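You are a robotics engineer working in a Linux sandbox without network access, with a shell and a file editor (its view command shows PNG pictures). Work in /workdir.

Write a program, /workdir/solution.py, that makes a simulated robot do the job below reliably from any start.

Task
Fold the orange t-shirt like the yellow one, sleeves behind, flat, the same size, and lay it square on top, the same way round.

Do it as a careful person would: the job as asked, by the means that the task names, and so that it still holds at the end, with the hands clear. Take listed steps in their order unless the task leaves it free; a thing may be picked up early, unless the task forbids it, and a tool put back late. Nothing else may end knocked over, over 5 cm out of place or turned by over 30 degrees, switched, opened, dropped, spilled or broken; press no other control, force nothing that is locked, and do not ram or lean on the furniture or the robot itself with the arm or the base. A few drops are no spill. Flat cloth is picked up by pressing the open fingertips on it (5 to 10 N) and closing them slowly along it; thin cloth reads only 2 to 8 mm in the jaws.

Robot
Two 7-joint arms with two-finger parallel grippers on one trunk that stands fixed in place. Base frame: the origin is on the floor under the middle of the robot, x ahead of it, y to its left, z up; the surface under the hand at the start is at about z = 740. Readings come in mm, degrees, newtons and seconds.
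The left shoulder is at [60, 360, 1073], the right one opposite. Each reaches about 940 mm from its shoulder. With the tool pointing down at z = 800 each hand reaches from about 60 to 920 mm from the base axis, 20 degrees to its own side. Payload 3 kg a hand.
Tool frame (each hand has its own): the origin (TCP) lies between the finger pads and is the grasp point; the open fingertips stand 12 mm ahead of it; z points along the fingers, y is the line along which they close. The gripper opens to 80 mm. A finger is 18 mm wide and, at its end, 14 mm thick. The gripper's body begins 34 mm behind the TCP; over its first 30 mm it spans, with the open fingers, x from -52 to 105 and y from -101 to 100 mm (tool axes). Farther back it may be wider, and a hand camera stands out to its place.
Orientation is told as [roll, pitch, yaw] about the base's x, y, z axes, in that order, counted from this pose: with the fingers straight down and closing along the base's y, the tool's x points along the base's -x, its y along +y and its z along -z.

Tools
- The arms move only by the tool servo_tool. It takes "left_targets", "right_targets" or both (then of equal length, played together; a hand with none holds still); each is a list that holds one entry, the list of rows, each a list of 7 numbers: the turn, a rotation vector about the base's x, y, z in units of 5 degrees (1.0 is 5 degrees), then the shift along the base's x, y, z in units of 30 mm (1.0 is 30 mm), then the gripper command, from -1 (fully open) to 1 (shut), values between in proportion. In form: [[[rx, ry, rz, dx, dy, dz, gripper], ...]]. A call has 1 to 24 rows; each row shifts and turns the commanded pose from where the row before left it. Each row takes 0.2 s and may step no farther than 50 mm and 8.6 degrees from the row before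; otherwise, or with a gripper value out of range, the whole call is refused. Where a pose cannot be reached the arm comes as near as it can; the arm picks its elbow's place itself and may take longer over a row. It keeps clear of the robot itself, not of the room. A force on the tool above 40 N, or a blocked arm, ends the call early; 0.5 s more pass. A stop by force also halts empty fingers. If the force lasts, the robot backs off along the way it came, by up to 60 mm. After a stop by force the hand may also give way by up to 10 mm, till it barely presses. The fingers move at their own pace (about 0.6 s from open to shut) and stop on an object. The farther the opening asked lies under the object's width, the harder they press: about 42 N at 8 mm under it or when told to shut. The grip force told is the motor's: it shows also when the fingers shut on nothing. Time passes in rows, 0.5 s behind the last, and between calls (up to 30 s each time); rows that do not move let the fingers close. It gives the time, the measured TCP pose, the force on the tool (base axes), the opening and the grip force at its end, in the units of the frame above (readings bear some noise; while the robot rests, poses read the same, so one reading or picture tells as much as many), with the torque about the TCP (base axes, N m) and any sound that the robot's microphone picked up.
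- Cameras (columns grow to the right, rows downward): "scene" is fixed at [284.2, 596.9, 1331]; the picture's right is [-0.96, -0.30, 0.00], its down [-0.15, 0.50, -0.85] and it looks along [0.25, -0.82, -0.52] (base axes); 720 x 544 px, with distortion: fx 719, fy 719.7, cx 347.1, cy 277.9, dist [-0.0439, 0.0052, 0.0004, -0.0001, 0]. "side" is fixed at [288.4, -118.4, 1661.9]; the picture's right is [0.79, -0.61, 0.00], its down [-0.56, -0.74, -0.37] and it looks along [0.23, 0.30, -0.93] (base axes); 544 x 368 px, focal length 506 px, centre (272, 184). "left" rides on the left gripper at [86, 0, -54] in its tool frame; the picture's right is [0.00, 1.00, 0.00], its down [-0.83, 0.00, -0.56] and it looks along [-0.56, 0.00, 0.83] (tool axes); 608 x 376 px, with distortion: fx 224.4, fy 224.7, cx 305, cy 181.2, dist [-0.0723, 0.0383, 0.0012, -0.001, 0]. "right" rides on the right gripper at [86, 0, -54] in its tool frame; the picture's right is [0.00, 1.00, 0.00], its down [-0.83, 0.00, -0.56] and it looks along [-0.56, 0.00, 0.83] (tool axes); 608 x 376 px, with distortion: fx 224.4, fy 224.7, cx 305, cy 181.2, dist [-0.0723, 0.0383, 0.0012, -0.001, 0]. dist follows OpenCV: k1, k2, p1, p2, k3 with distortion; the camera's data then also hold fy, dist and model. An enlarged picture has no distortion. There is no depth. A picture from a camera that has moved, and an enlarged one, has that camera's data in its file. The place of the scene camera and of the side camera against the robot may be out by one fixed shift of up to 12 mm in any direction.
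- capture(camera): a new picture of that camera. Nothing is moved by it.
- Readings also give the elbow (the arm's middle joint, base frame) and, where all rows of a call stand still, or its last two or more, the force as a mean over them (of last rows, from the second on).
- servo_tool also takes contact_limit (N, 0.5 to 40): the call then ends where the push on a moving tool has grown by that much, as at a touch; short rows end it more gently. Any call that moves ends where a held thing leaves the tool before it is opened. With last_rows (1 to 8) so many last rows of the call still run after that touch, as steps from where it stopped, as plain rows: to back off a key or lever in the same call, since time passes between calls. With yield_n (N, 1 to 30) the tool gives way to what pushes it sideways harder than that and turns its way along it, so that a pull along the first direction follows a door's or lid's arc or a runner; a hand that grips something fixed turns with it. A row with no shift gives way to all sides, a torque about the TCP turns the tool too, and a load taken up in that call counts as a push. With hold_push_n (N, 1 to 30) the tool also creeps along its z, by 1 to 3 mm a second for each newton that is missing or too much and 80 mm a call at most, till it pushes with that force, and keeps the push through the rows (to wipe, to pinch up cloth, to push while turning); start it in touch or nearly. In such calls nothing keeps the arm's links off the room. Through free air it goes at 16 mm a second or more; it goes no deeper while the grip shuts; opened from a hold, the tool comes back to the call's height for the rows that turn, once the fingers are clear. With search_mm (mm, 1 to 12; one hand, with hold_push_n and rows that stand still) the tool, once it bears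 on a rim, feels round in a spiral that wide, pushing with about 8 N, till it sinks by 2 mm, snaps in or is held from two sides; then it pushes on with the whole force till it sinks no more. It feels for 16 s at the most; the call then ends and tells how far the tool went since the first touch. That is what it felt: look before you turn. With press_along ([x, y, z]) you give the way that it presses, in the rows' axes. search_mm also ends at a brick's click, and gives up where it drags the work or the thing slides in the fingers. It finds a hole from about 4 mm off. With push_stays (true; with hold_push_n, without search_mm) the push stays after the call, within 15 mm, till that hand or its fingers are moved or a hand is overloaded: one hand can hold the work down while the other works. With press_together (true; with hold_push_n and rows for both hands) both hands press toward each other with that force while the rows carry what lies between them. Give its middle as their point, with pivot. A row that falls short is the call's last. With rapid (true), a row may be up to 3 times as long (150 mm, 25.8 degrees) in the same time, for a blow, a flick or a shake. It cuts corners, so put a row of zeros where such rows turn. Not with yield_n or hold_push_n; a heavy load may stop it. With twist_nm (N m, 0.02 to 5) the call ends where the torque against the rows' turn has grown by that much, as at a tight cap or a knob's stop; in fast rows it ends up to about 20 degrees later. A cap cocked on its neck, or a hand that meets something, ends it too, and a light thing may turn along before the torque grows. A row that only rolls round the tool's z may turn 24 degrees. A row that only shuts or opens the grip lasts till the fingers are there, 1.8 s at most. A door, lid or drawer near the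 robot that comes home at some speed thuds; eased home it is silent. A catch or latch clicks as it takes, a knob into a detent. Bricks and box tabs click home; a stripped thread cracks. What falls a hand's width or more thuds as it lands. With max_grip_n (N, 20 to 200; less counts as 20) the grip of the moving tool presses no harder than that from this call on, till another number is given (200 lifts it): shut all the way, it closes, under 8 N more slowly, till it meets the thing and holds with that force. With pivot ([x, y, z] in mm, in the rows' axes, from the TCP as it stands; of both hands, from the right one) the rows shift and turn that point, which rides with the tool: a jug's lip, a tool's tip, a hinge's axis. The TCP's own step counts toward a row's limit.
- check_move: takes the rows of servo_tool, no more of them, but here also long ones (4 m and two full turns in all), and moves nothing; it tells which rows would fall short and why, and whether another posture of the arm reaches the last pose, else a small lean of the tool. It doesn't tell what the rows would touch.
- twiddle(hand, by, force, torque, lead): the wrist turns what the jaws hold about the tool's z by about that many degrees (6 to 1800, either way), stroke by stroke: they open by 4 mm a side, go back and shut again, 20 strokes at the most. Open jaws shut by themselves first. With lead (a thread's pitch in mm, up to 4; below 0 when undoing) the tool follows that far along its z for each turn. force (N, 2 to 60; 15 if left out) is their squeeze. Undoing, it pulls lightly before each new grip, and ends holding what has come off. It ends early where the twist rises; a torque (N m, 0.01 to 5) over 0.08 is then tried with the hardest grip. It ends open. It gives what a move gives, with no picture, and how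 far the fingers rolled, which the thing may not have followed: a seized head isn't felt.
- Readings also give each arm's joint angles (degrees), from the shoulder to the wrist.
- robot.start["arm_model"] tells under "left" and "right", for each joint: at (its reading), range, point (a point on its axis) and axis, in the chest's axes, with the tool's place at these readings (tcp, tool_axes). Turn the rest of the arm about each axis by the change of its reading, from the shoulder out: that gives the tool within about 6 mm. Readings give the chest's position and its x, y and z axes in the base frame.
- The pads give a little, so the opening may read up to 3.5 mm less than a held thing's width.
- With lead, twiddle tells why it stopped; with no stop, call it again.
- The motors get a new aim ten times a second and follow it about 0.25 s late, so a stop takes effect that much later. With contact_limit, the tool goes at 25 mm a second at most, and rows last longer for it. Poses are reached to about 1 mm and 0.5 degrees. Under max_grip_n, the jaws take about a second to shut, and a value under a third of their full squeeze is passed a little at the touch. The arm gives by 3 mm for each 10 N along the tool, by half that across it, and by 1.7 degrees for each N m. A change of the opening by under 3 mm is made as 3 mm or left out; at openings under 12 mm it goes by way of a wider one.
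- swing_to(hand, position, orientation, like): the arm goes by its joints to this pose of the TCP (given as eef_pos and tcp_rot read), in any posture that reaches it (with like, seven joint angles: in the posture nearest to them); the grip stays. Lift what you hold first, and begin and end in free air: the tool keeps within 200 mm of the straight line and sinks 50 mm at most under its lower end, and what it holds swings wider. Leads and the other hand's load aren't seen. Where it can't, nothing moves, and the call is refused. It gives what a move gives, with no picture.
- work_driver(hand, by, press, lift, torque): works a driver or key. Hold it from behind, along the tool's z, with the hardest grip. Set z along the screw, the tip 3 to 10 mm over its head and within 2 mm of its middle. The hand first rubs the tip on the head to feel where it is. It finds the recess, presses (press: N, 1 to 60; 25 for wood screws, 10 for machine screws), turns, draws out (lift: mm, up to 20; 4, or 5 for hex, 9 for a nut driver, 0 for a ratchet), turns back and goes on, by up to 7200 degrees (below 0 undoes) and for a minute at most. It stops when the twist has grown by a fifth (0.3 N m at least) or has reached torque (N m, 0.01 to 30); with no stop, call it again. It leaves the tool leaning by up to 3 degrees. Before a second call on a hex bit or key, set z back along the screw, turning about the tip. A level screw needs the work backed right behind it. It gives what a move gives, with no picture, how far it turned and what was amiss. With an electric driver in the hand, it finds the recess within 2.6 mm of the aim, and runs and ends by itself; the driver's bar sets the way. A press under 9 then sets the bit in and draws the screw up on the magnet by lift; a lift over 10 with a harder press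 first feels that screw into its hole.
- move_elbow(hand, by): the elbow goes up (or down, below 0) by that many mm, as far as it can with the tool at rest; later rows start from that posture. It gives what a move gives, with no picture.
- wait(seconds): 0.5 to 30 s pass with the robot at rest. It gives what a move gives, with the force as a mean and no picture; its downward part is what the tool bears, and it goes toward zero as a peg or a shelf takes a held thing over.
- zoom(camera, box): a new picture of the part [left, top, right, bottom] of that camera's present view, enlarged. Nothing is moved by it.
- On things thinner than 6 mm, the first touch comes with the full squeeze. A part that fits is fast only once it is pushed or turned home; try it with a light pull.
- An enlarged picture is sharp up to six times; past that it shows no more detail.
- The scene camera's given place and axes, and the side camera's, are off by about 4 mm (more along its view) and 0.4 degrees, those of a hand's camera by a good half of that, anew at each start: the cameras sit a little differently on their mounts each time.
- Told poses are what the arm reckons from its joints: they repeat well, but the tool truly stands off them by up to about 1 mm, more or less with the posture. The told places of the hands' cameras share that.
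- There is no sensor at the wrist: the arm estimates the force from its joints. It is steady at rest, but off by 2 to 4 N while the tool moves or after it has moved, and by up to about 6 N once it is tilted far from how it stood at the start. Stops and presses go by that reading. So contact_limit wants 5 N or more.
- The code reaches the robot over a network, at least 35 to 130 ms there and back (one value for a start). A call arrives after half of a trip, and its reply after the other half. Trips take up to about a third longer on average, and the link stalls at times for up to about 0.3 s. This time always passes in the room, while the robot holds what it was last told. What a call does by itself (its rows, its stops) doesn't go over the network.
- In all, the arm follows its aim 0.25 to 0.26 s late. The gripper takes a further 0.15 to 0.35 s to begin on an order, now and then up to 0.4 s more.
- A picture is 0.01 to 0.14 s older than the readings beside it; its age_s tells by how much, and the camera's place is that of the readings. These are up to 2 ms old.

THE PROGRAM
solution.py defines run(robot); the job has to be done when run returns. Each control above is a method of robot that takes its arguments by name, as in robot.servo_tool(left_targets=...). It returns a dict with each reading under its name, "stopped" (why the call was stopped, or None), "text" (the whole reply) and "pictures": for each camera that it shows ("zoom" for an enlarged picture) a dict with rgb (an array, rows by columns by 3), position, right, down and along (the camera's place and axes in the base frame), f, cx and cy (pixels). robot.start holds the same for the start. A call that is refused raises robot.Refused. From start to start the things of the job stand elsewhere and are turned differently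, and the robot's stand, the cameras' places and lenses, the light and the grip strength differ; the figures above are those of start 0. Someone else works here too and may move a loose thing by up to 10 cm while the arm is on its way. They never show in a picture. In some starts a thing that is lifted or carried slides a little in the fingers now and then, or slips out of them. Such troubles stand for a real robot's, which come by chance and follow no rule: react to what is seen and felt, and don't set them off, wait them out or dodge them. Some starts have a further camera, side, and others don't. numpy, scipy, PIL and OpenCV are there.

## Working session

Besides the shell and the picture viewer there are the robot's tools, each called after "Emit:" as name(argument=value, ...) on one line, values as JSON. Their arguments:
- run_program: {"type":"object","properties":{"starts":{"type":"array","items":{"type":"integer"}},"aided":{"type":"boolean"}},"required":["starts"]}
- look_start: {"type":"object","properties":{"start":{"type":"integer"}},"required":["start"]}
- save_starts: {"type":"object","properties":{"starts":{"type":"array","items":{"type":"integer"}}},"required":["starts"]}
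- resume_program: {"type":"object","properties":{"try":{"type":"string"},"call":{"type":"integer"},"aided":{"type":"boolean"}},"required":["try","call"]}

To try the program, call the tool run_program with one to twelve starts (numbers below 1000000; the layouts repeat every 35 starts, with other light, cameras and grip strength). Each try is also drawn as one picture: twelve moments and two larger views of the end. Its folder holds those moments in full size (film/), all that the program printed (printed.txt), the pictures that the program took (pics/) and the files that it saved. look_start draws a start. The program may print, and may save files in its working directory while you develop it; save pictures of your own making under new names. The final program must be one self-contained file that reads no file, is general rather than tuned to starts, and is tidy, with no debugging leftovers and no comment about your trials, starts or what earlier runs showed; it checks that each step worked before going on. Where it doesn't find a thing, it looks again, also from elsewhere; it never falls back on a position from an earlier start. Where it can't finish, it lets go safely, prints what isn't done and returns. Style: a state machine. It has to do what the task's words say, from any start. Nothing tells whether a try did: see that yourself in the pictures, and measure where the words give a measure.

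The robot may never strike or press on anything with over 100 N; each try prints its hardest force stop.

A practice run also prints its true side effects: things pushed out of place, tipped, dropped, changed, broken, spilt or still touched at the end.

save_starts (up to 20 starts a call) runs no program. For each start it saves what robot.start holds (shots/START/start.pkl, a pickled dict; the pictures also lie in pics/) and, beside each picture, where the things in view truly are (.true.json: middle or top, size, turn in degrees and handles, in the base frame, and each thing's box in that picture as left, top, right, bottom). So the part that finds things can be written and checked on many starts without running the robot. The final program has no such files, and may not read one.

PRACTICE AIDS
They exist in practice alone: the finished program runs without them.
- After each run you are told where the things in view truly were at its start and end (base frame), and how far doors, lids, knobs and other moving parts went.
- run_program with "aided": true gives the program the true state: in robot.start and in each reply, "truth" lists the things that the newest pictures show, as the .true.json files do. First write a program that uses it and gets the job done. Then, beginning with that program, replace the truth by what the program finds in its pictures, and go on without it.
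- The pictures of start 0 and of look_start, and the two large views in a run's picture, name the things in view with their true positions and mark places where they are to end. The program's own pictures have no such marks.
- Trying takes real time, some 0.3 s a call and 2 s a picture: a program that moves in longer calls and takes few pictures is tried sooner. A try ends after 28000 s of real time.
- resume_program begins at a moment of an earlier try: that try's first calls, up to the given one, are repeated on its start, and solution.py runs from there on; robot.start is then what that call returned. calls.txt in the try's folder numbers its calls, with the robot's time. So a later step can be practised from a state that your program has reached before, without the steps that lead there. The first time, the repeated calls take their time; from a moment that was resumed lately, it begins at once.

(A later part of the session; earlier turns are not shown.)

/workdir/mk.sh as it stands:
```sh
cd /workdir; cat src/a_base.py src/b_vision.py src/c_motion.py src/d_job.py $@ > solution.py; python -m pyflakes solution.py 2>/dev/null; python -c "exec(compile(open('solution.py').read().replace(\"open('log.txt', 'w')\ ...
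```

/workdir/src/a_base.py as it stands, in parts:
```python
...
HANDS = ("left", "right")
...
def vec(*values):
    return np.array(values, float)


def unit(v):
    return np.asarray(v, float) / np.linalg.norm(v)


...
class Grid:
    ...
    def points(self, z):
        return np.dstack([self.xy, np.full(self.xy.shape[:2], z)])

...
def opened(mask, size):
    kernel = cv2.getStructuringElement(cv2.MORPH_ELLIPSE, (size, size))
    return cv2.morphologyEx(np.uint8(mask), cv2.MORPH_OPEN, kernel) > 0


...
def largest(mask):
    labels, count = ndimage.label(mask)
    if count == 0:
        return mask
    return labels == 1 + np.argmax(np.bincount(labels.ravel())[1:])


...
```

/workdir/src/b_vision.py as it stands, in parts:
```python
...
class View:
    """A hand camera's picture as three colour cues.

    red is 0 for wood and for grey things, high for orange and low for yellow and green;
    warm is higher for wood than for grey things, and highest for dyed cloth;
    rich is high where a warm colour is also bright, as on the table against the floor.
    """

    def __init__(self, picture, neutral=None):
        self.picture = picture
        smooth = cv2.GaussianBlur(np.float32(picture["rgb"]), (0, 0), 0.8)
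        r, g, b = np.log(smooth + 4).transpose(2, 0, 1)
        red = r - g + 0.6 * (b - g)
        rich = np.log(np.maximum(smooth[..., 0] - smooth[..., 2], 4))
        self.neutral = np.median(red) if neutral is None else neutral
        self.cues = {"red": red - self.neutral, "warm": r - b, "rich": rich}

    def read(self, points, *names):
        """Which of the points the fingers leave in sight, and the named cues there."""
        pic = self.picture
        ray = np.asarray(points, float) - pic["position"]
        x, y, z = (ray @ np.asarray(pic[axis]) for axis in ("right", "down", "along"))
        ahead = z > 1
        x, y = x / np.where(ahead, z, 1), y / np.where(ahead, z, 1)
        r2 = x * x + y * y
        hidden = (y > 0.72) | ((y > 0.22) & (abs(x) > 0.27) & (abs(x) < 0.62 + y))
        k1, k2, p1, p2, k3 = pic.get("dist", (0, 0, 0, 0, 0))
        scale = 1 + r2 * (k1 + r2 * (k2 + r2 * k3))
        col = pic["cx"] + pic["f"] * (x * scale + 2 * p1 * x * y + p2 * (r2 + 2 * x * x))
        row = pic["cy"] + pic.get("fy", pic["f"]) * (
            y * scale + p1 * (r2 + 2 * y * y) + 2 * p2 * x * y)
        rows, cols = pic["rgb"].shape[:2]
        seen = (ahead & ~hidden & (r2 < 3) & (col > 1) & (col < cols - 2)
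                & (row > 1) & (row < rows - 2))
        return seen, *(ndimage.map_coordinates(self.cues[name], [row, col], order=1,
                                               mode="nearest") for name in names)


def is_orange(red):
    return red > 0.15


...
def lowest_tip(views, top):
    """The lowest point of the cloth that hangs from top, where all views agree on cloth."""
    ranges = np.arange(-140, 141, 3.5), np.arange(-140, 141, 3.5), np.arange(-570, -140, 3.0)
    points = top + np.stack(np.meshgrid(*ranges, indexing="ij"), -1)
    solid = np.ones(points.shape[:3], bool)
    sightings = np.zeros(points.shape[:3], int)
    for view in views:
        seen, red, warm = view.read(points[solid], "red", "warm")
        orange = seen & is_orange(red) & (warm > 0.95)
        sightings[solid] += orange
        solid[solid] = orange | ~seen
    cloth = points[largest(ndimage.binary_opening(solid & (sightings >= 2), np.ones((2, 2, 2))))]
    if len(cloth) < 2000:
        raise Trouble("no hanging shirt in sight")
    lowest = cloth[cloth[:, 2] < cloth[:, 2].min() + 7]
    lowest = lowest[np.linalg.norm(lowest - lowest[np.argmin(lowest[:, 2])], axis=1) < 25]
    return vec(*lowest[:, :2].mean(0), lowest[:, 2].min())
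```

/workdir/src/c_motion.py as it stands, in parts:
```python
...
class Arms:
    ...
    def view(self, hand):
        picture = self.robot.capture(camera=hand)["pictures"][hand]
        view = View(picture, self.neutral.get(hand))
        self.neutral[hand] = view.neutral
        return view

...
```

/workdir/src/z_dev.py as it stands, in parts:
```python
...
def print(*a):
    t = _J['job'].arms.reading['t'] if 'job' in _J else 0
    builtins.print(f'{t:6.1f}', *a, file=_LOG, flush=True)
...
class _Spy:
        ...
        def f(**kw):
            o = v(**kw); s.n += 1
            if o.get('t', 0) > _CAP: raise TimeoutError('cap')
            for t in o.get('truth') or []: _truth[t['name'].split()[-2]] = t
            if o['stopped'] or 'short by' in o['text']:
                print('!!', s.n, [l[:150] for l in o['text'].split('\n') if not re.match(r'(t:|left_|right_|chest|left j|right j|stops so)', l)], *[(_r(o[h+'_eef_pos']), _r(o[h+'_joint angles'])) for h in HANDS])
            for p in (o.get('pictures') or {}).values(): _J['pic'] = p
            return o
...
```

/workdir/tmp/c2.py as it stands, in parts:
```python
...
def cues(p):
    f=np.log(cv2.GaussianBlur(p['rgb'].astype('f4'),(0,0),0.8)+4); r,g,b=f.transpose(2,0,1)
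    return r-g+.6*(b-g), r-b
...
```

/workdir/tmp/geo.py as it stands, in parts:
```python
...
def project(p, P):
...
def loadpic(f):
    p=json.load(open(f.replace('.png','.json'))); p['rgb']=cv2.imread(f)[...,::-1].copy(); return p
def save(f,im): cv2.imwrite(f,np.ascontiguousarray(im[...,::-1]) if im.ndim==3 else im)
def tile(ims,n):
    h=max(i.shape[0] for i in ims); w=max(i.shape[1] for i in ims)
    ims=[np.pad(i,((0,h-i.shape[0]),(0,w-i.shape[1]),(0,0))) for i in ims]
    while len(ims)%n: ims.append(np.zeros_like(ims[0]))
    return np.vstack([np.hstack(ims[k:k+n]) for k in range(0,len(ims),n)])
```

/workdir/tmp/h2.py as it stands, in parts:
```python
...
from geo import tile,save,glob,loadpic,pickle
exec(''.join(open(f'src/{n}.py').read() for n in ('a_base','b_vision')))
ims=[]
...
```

View /workdir/tmp/a.png

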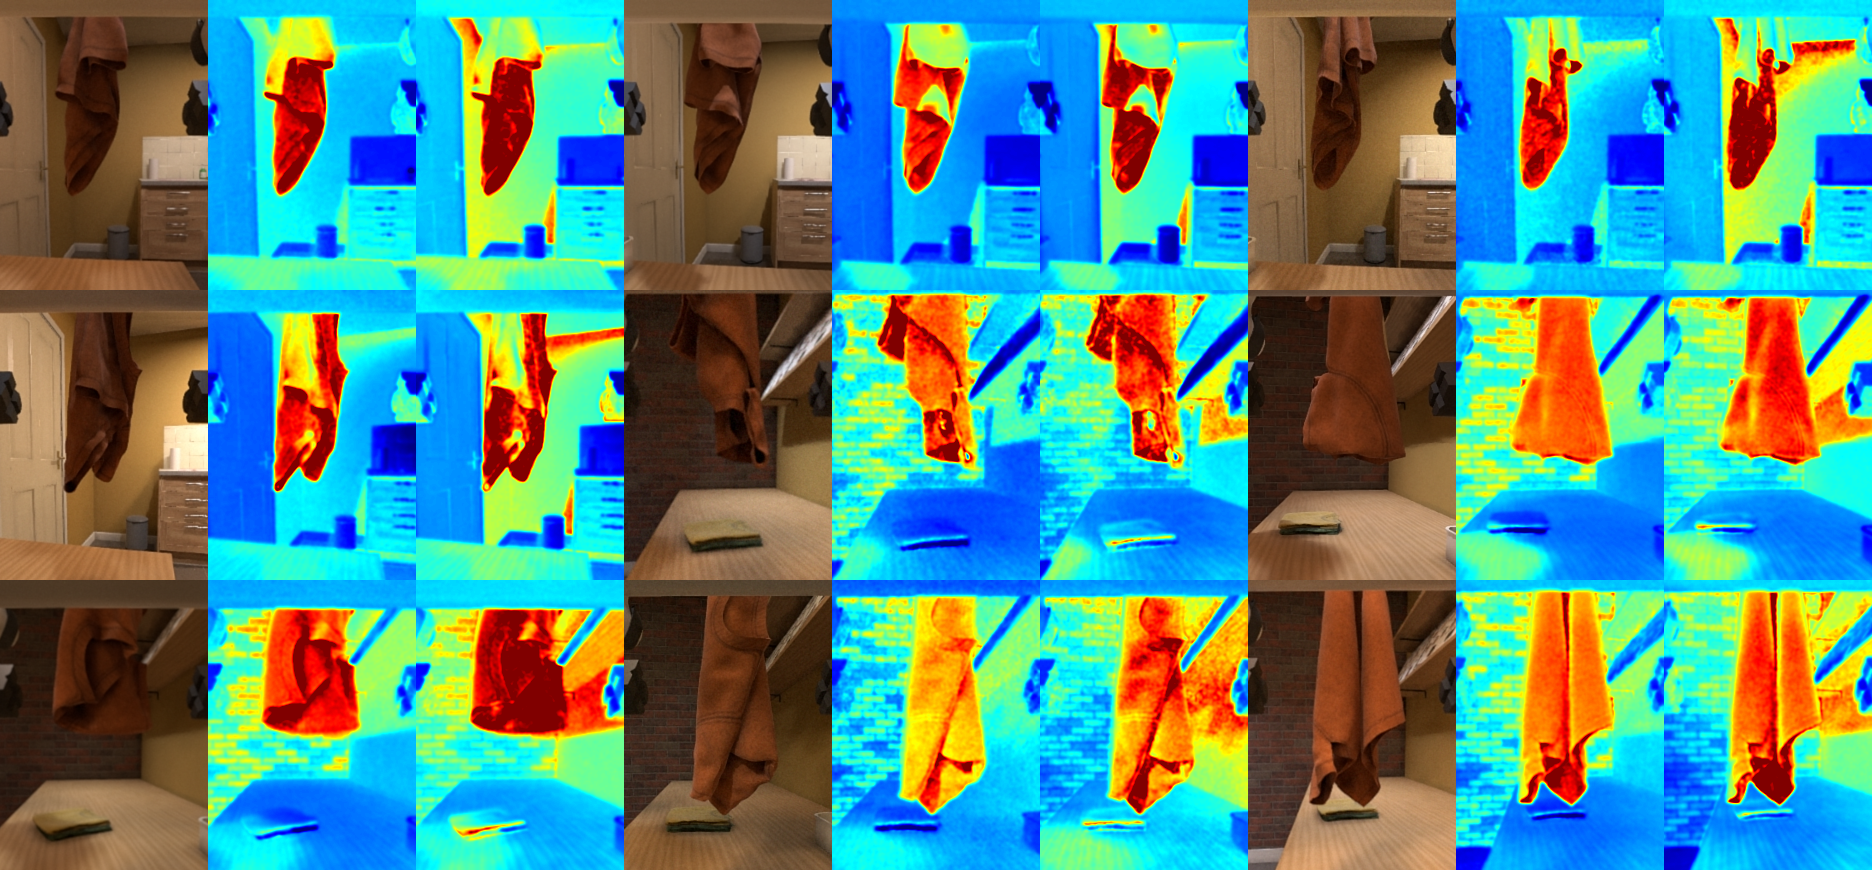

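```bash
cd /workdir; python - <<'E'
s=open('src/b_vision.py').read()
s=s.replace('''    """A hand camera's picture as three colour cues.''','''    """A hand camera's picture as colour cues.''')
s=s.replace('''    rich is high where a warm colour is also bright, as on the table against the floor.
''','''    rich is high where a warm colour is also bright, as on the table against the floor;
    dyed is above 0 on orange cloth that hangs before the walls, however dark it is.
''')
s=s.replace('''"warm": r - b, "rich": rich}''','''"warm": r - b, "rich": rich,
                     "dyed": np.minimum(r - g - self.neutral - 0.46, (r - b - 1.0) / 2)}''')
s=s.replace('''        seen, red, warm = view.read(points[solid], "red", "warm")
        orange = seen & is_orange(red) & (warm > 0.95)
''','''        seen, dyed = view.read(points[solid], "dyed")
        orange = seen & (dyed > 0)
''')
s=s.replace('''    cloth = points[largest(ndimage.binary_opening(solid & (sightings >= 2), np.ones((2, 2, 2))))]''','''    cloth = points[largest(ndimage.binary_opening(sightings * solid >= 3, np.ones((2, 2, 2))))]''')
open('src/b_vision.py','w').write(s)
E
cat > tmp/h4.py <<'E'
import sys; sys.path.insert(0,'/workdir/tmp')
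from geo import tile,save,glob,loadpic,pickle,project
exec(''.join(open(f'src/{n}.py').read() for n in ('a_base','b_vision')))
ims=[]
for s in (420,422,425,428,429,433,434,440,446,447,448):
    fs=sorted(glob.glob(f'runs/016_start{s}/pics/*t.png'))
    ps=[loadpic(f) for f in fs if '000_' not in f]; n0={h:View([p for p,f in zip(ps,[f for f in fs if '000_' not in f]) if h in f][0]).neutral for h in HANDS}
    hv=[(p,'left' if 'left' in f else 'right') for p,f in zip(ps,[f for f in fs if '000_' not in f]) if -.3<p['along'][2]<0.1]
    tips=[l for l in open(f'runs/016_start{s}/log.txt') if ' tip [' in l]
    for k in range(min(3,len(hv)//3,len(tips))):
        vs=[View(p,n0[h]) for p,h in hv[3*k:3*k+3]]; p=vs[2].picture; top=vec(*(np.array(p['position'][:2])+unit(p['along'][:2])*367),1390)
        try: t=lowest_tip(vs,top)
        except Trouble: print('none'); continue
        tr=np.array(eval(re.findall(r'\[[^\]]*\]',tips[k])[1])); print(s,k,np.round(t-tr).astype(int),end='; ')
        v=vs[0 if k else 2]; im=v.picture['rgb'].copy(); cv2.drawContours(im,cv2.findContours(np.uint8(v.cues['dyed']>0),cv2.RETR_LIST,cv2.CHAIN_APPROX_NONE)[0],-1,(0,255,255))
        for q,c in ((t,(0,0,255)),(tr,(0,255,0))): u,w=project(v.picture,q); cv2.circle(im,(int(u),int(w)),3,c,-1)
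        im=im[::-1,::-1][70:270,220:388].copy(); cv2.putText(im,f'{s} {k}',(3,12),0,.45,(255,255,255)); ims.append(im)
save('tmp/a.png',tile(ims,11))
E
python tmp/h4.py
```

```text
420 0 [0 1 0]; 420 1 [-3  8  6]; 420 2 [   7 -112  -62]; 422 0 [ -1 -11   7]; 422 1 [45 78 -6]; 422 2 [-10  -3  -3]; 425 0 [-3 -9  7]; 425 1 [ 2  4 -1]; 425 2 [-24 -38 -11]; 428 0 [ 1 -3  5]; 428 1 [ 76   8 -15]; 428 2 [  -4 -153   57]; 429 0 [-4  2  2]; 429 1 [-71 -65 -10]; 429 2 [-70 -67 -11]; 433 0 [  3 -14  13]; 433 1 [-2 10  2]; 433 2 [-5 -2  5]; 434 0 [  0 -15   1]; 434 1 [ -6 100  -2]; 434 2 [ 1 -7  3]; 440 0 [ 1 -5  2]; 440 1 [ 35 -78 -14]; 440 2 [12 14  2]; 446 0 [-4 -1  7]; 446 1 [-26   5   1]; 446 2 [ 7 -3  6]; 447 0 [ 1 -5  1]; 448 0 [ 0 -6 10]; 448 1 [-28 -35  -6]; 448 2 [-4 -3  8]; 
```

View /workdir/tmp/a.png

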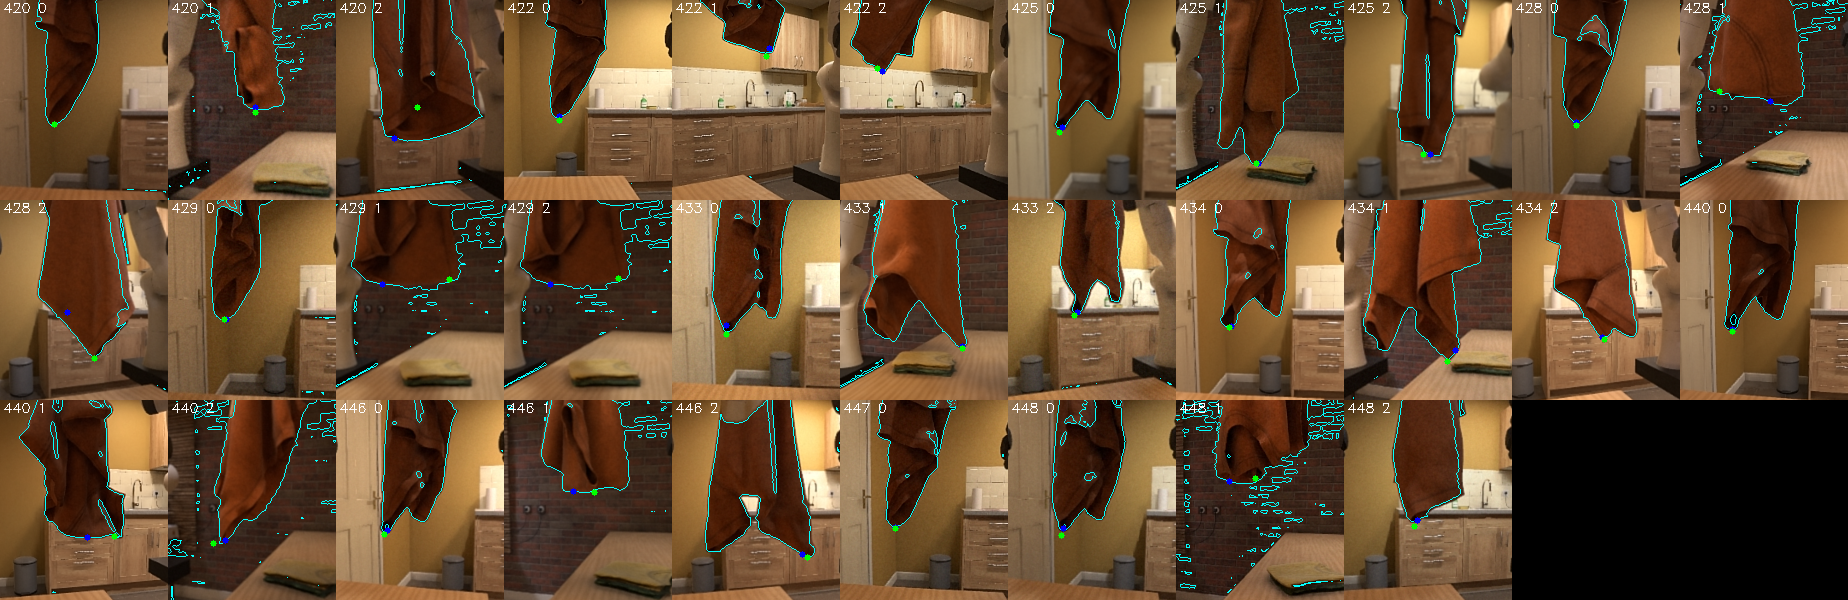

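```bash
cd /workdir; f(){ sed 's/out of reach, approached as far as the arm can: //; s/(1 is at the shoulder)//; s/row [0-9]* (row/(/' | cut -c1-$1; }; tail -22 runs/016_start446/log.txt | head -14| f 200; echo; grep -m2 '!!' runs/016_start422/log.txt | f 260; grep -m1 '!!' runs/016_start440/log.txt | f 260; grep -m2 '!!' runs/016_start448/log.txt | f 260; grep '!!' runs/016_start428/log.txt | tail -1 | f 260; cat > tmp/h5.py <<'E'
import sys; sys.path.insert(0,'/workdir/tmp')
from geo import *
def g(s,sl): 
    return [cv2.resize(cv2.putText(cv2.imread(f)[::-1,::-1,::-1].copy(),f'{s} '+f[-13:-4],(3,20),0,.7,(0,255,255)),None,fx=.62,fy=.62) for f in sorted(glob.glob(f'runs/016_start{s}/pics/*t.png'))[sl]]
save('tmp/a.png',tile(g(420,slice(18,23))+g(433,slice(16,19))+g(446,slice(-32,-25)),5))
E
python tmp/h5.py
```

```text
  File "solution.py", line 1068, in g
    out = f(self, *a, **k); after(self, out, *a, **k); return out
  File "solution.py", line 693, in look
    cloth = Cloth(self.view_from_above(self.shirt_at, height + 30 * attempt), self.shirt_at, z)
                  ~~~~~~~~~~~~~~~~~~~~^^^^^^^^^^^^^^^^^^^^^^^^^^^^^^^^^^^^^^
  File "solution.py", line 685, in view_from_above
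    self.arms.move(Leg({hand: Goal(place, rot(0, 18), OPEN), OTHER[hand]: parked(OTHER[hand])}))
    ~~~~~~~~~~~~~~^^^^^^^^^^^^^^^^^^^^^^^^^^^^^^^^^^^^^^^^^^^^^^^^^^^^^^^^^^^^^^^^^^^^^^^^^^^^^^
  File "solution.py", line 472, in move
    self.follow(path)
    ~~~~~~~~~~~^^^^^^
  File "solution.py", line 489, in follow
    self.reading = self.robot.servo_tool(**{
                   ~~~~~~~~~~~~~~~~~~~~~^^^^

  45.2 !! 32 ['right hand ( 8: joint 4 at its end ; short by 18.0 mm and 4.0 degrees)'] ([519, -139, 1365], [29, 16, 25, 63, -8, 80, -57]) ([359, -343, 1047], [-61, -78, 39, 174, 78, 95, -111])
  48.2 !! 33 ['right hand ( 1: joint 4 at its end ; short by 22.0 mm and 6.0 degrees)'] ([520, -144, 1377], [29, 17, 25, 60, -9, 80, -58]) ([358, -342, 1046], [-70, -86, 44, 174, 83, 105, -112])
  92.7 !! 60 ['left hand ( 7: joint 7 at its end ; short by 3.0 mm and 1.0 degrees)'] ([544, 130, 1061], [93, 90, -116, 118, 87, 116, 119]) ([553, -387, 972], [-19, -6, 15, 145, 25, 29, -41])
 210.1 !! 128 ['right hand ( 8: joint 1 at its end ; short by 34.0 mm and 4.0 degrees)'] ([601, 478, 950], [60, 38, -78, 122, 45, 58, -43]) ([814, -40, 1191], [164, -64, -92, 59, -72, 70, 48])
 218.2 !! 136 ['right hand ( 7: joint 1 at its end ; short by 6.0 mm and 1.0 degrees)'] ([600, 454, 987], [67, 38, -85, 122, 43, 62, -40]) ([810, -38, 1190], [164, -64, -91, 58, -72, 72, 48])
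 259.0 !! 157 ['left hand ( 1: joint 4 at its end ; short by 29.0 mm and 0.0 degrees)'] ([298, 202, 800], [-10, 3, 35, 174, -26, 4, -34]) ([323, -92, 858], [-56, 13, 95, 159, -32, 26, -26])
```

View /workdir/tmp/a.png

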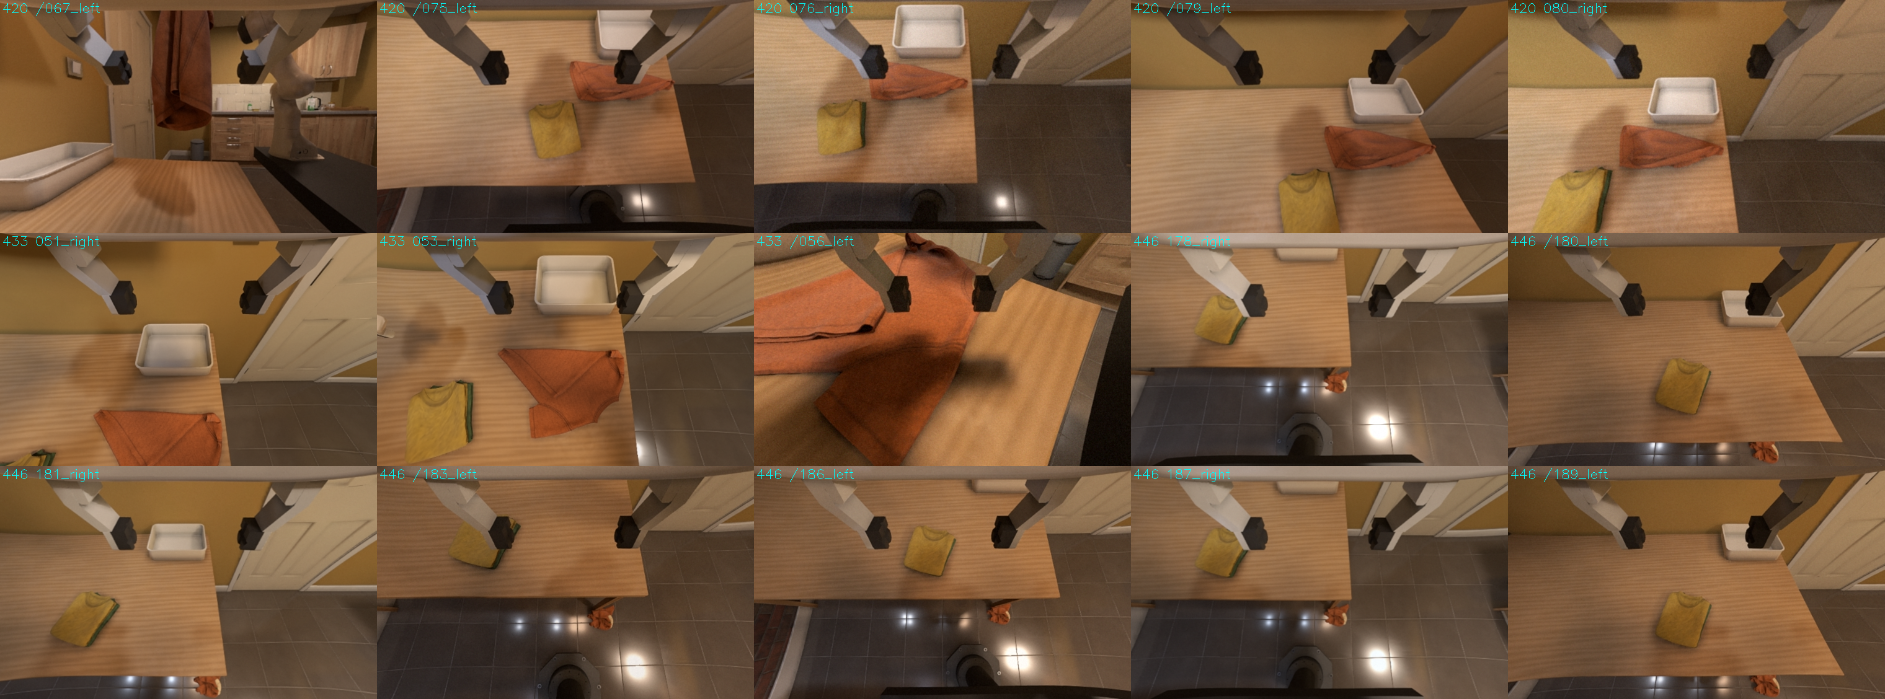

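```bash
cd /workdir; grep -v '!!' runs/016_start446/log.txt | sed -n '17,42p' | cut -c1-130; sed -i 's/red = r - g + 0.6 \* (b - g)/red = r - g + 0.6 * np.maximum(b - g, -0.75)/' src/b_vision.py; cat > tmp/h6.py <<'E'
import sys; sys.path.insert(0,'/workdir/tmp')
from geo import tile,save,glob,loadpic
exec(''.join(open(f'src/{n}.py').read() for n in ('a_base','b_vision')))
ims=[]
for s,ks in ((420,['075_left','079_left','061_left']),(433,['056_left','053_right']),(447,None)):
    fs=sorted(glob.glob(f'runs/016_start{s}/pics/*t.png'))
    n0={h:View(loadpic([f for f in fs if h in f][1])).neutral for h in HANDS}
    for f in fs:
        p=loadpic(f)
        if (ks and any(k in f for k in ks)) or (not ks and (p['position'][2]<900 or f==fs[-1])):
            v=View(p,n0['left' if 'left' in f else 'right']); im=p['rgb'].copy()
            for m,c in ((opened((v.cues['red']>.15)&(v.cues['warm']>.8),3),(0,255,255)),(opened(v.cues['red']<-.12,5),(255,0,255))): cv2.drawContours(im,cv2.findContours(np.uint8(m),cv2.RETR_LIST,cv2.CHAIN_APPROX_NONE)[0],-1,c,2)
            ims.append(cv2.resize(im[::-1,::-1].copy(),None,fx=.62,fy=.62))
save('tmp/a.png',tile(ims[:20],5))
E
python tmp/h6.py
```

```text
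 101.4   look draw_flat call 72 area 52904  CUT top 766.0
 101.4   yoke [622, -90] 27 1 6.0
 101.4 state: pick_up
 114.2   look pick_up call 84 area 55156  CUT top 766.0
 114.2   yoke [616, -91] 28 1 5.8
 122.3   pinch call 89 r[856, -168, 758] F7.2 w4.2
 123.6 state: take_corner
 136.5   tip [508, 12, 940] len 450 [520.0, 29.0, 903.0] [903, 1066, 1372, 928]
 142.0 state: lay_out
 150.3 state: draw_flat
 159.4   look draw_flat call 113 area 23784   top 775.0
 159.4   yoke [493, -243] 347 1 6.9
 159.4 state: pick_up
 165.8   look pick_up call 121 area 23604   top 775.0
 165.8   yoke [494, -243] 347 1 7.0
 171.3   pinch call 125 r[651, -241, 759] F15.5 w7.0
 172.7 state: take_corner
 184.7 trouble: no hanging shirt in sight
 194.2 state: pick_up
 235.0 trouble: the shirt is not in sight
 236.6 state: pick_up
 256.9 Traceback (most recent call last):
  File "solution.py", line 1102, in run
    try: _run(_Spy(robot))
         ~~~~^^^^^^^^^^^^^
  File "solution.py", line 1048, in run
```

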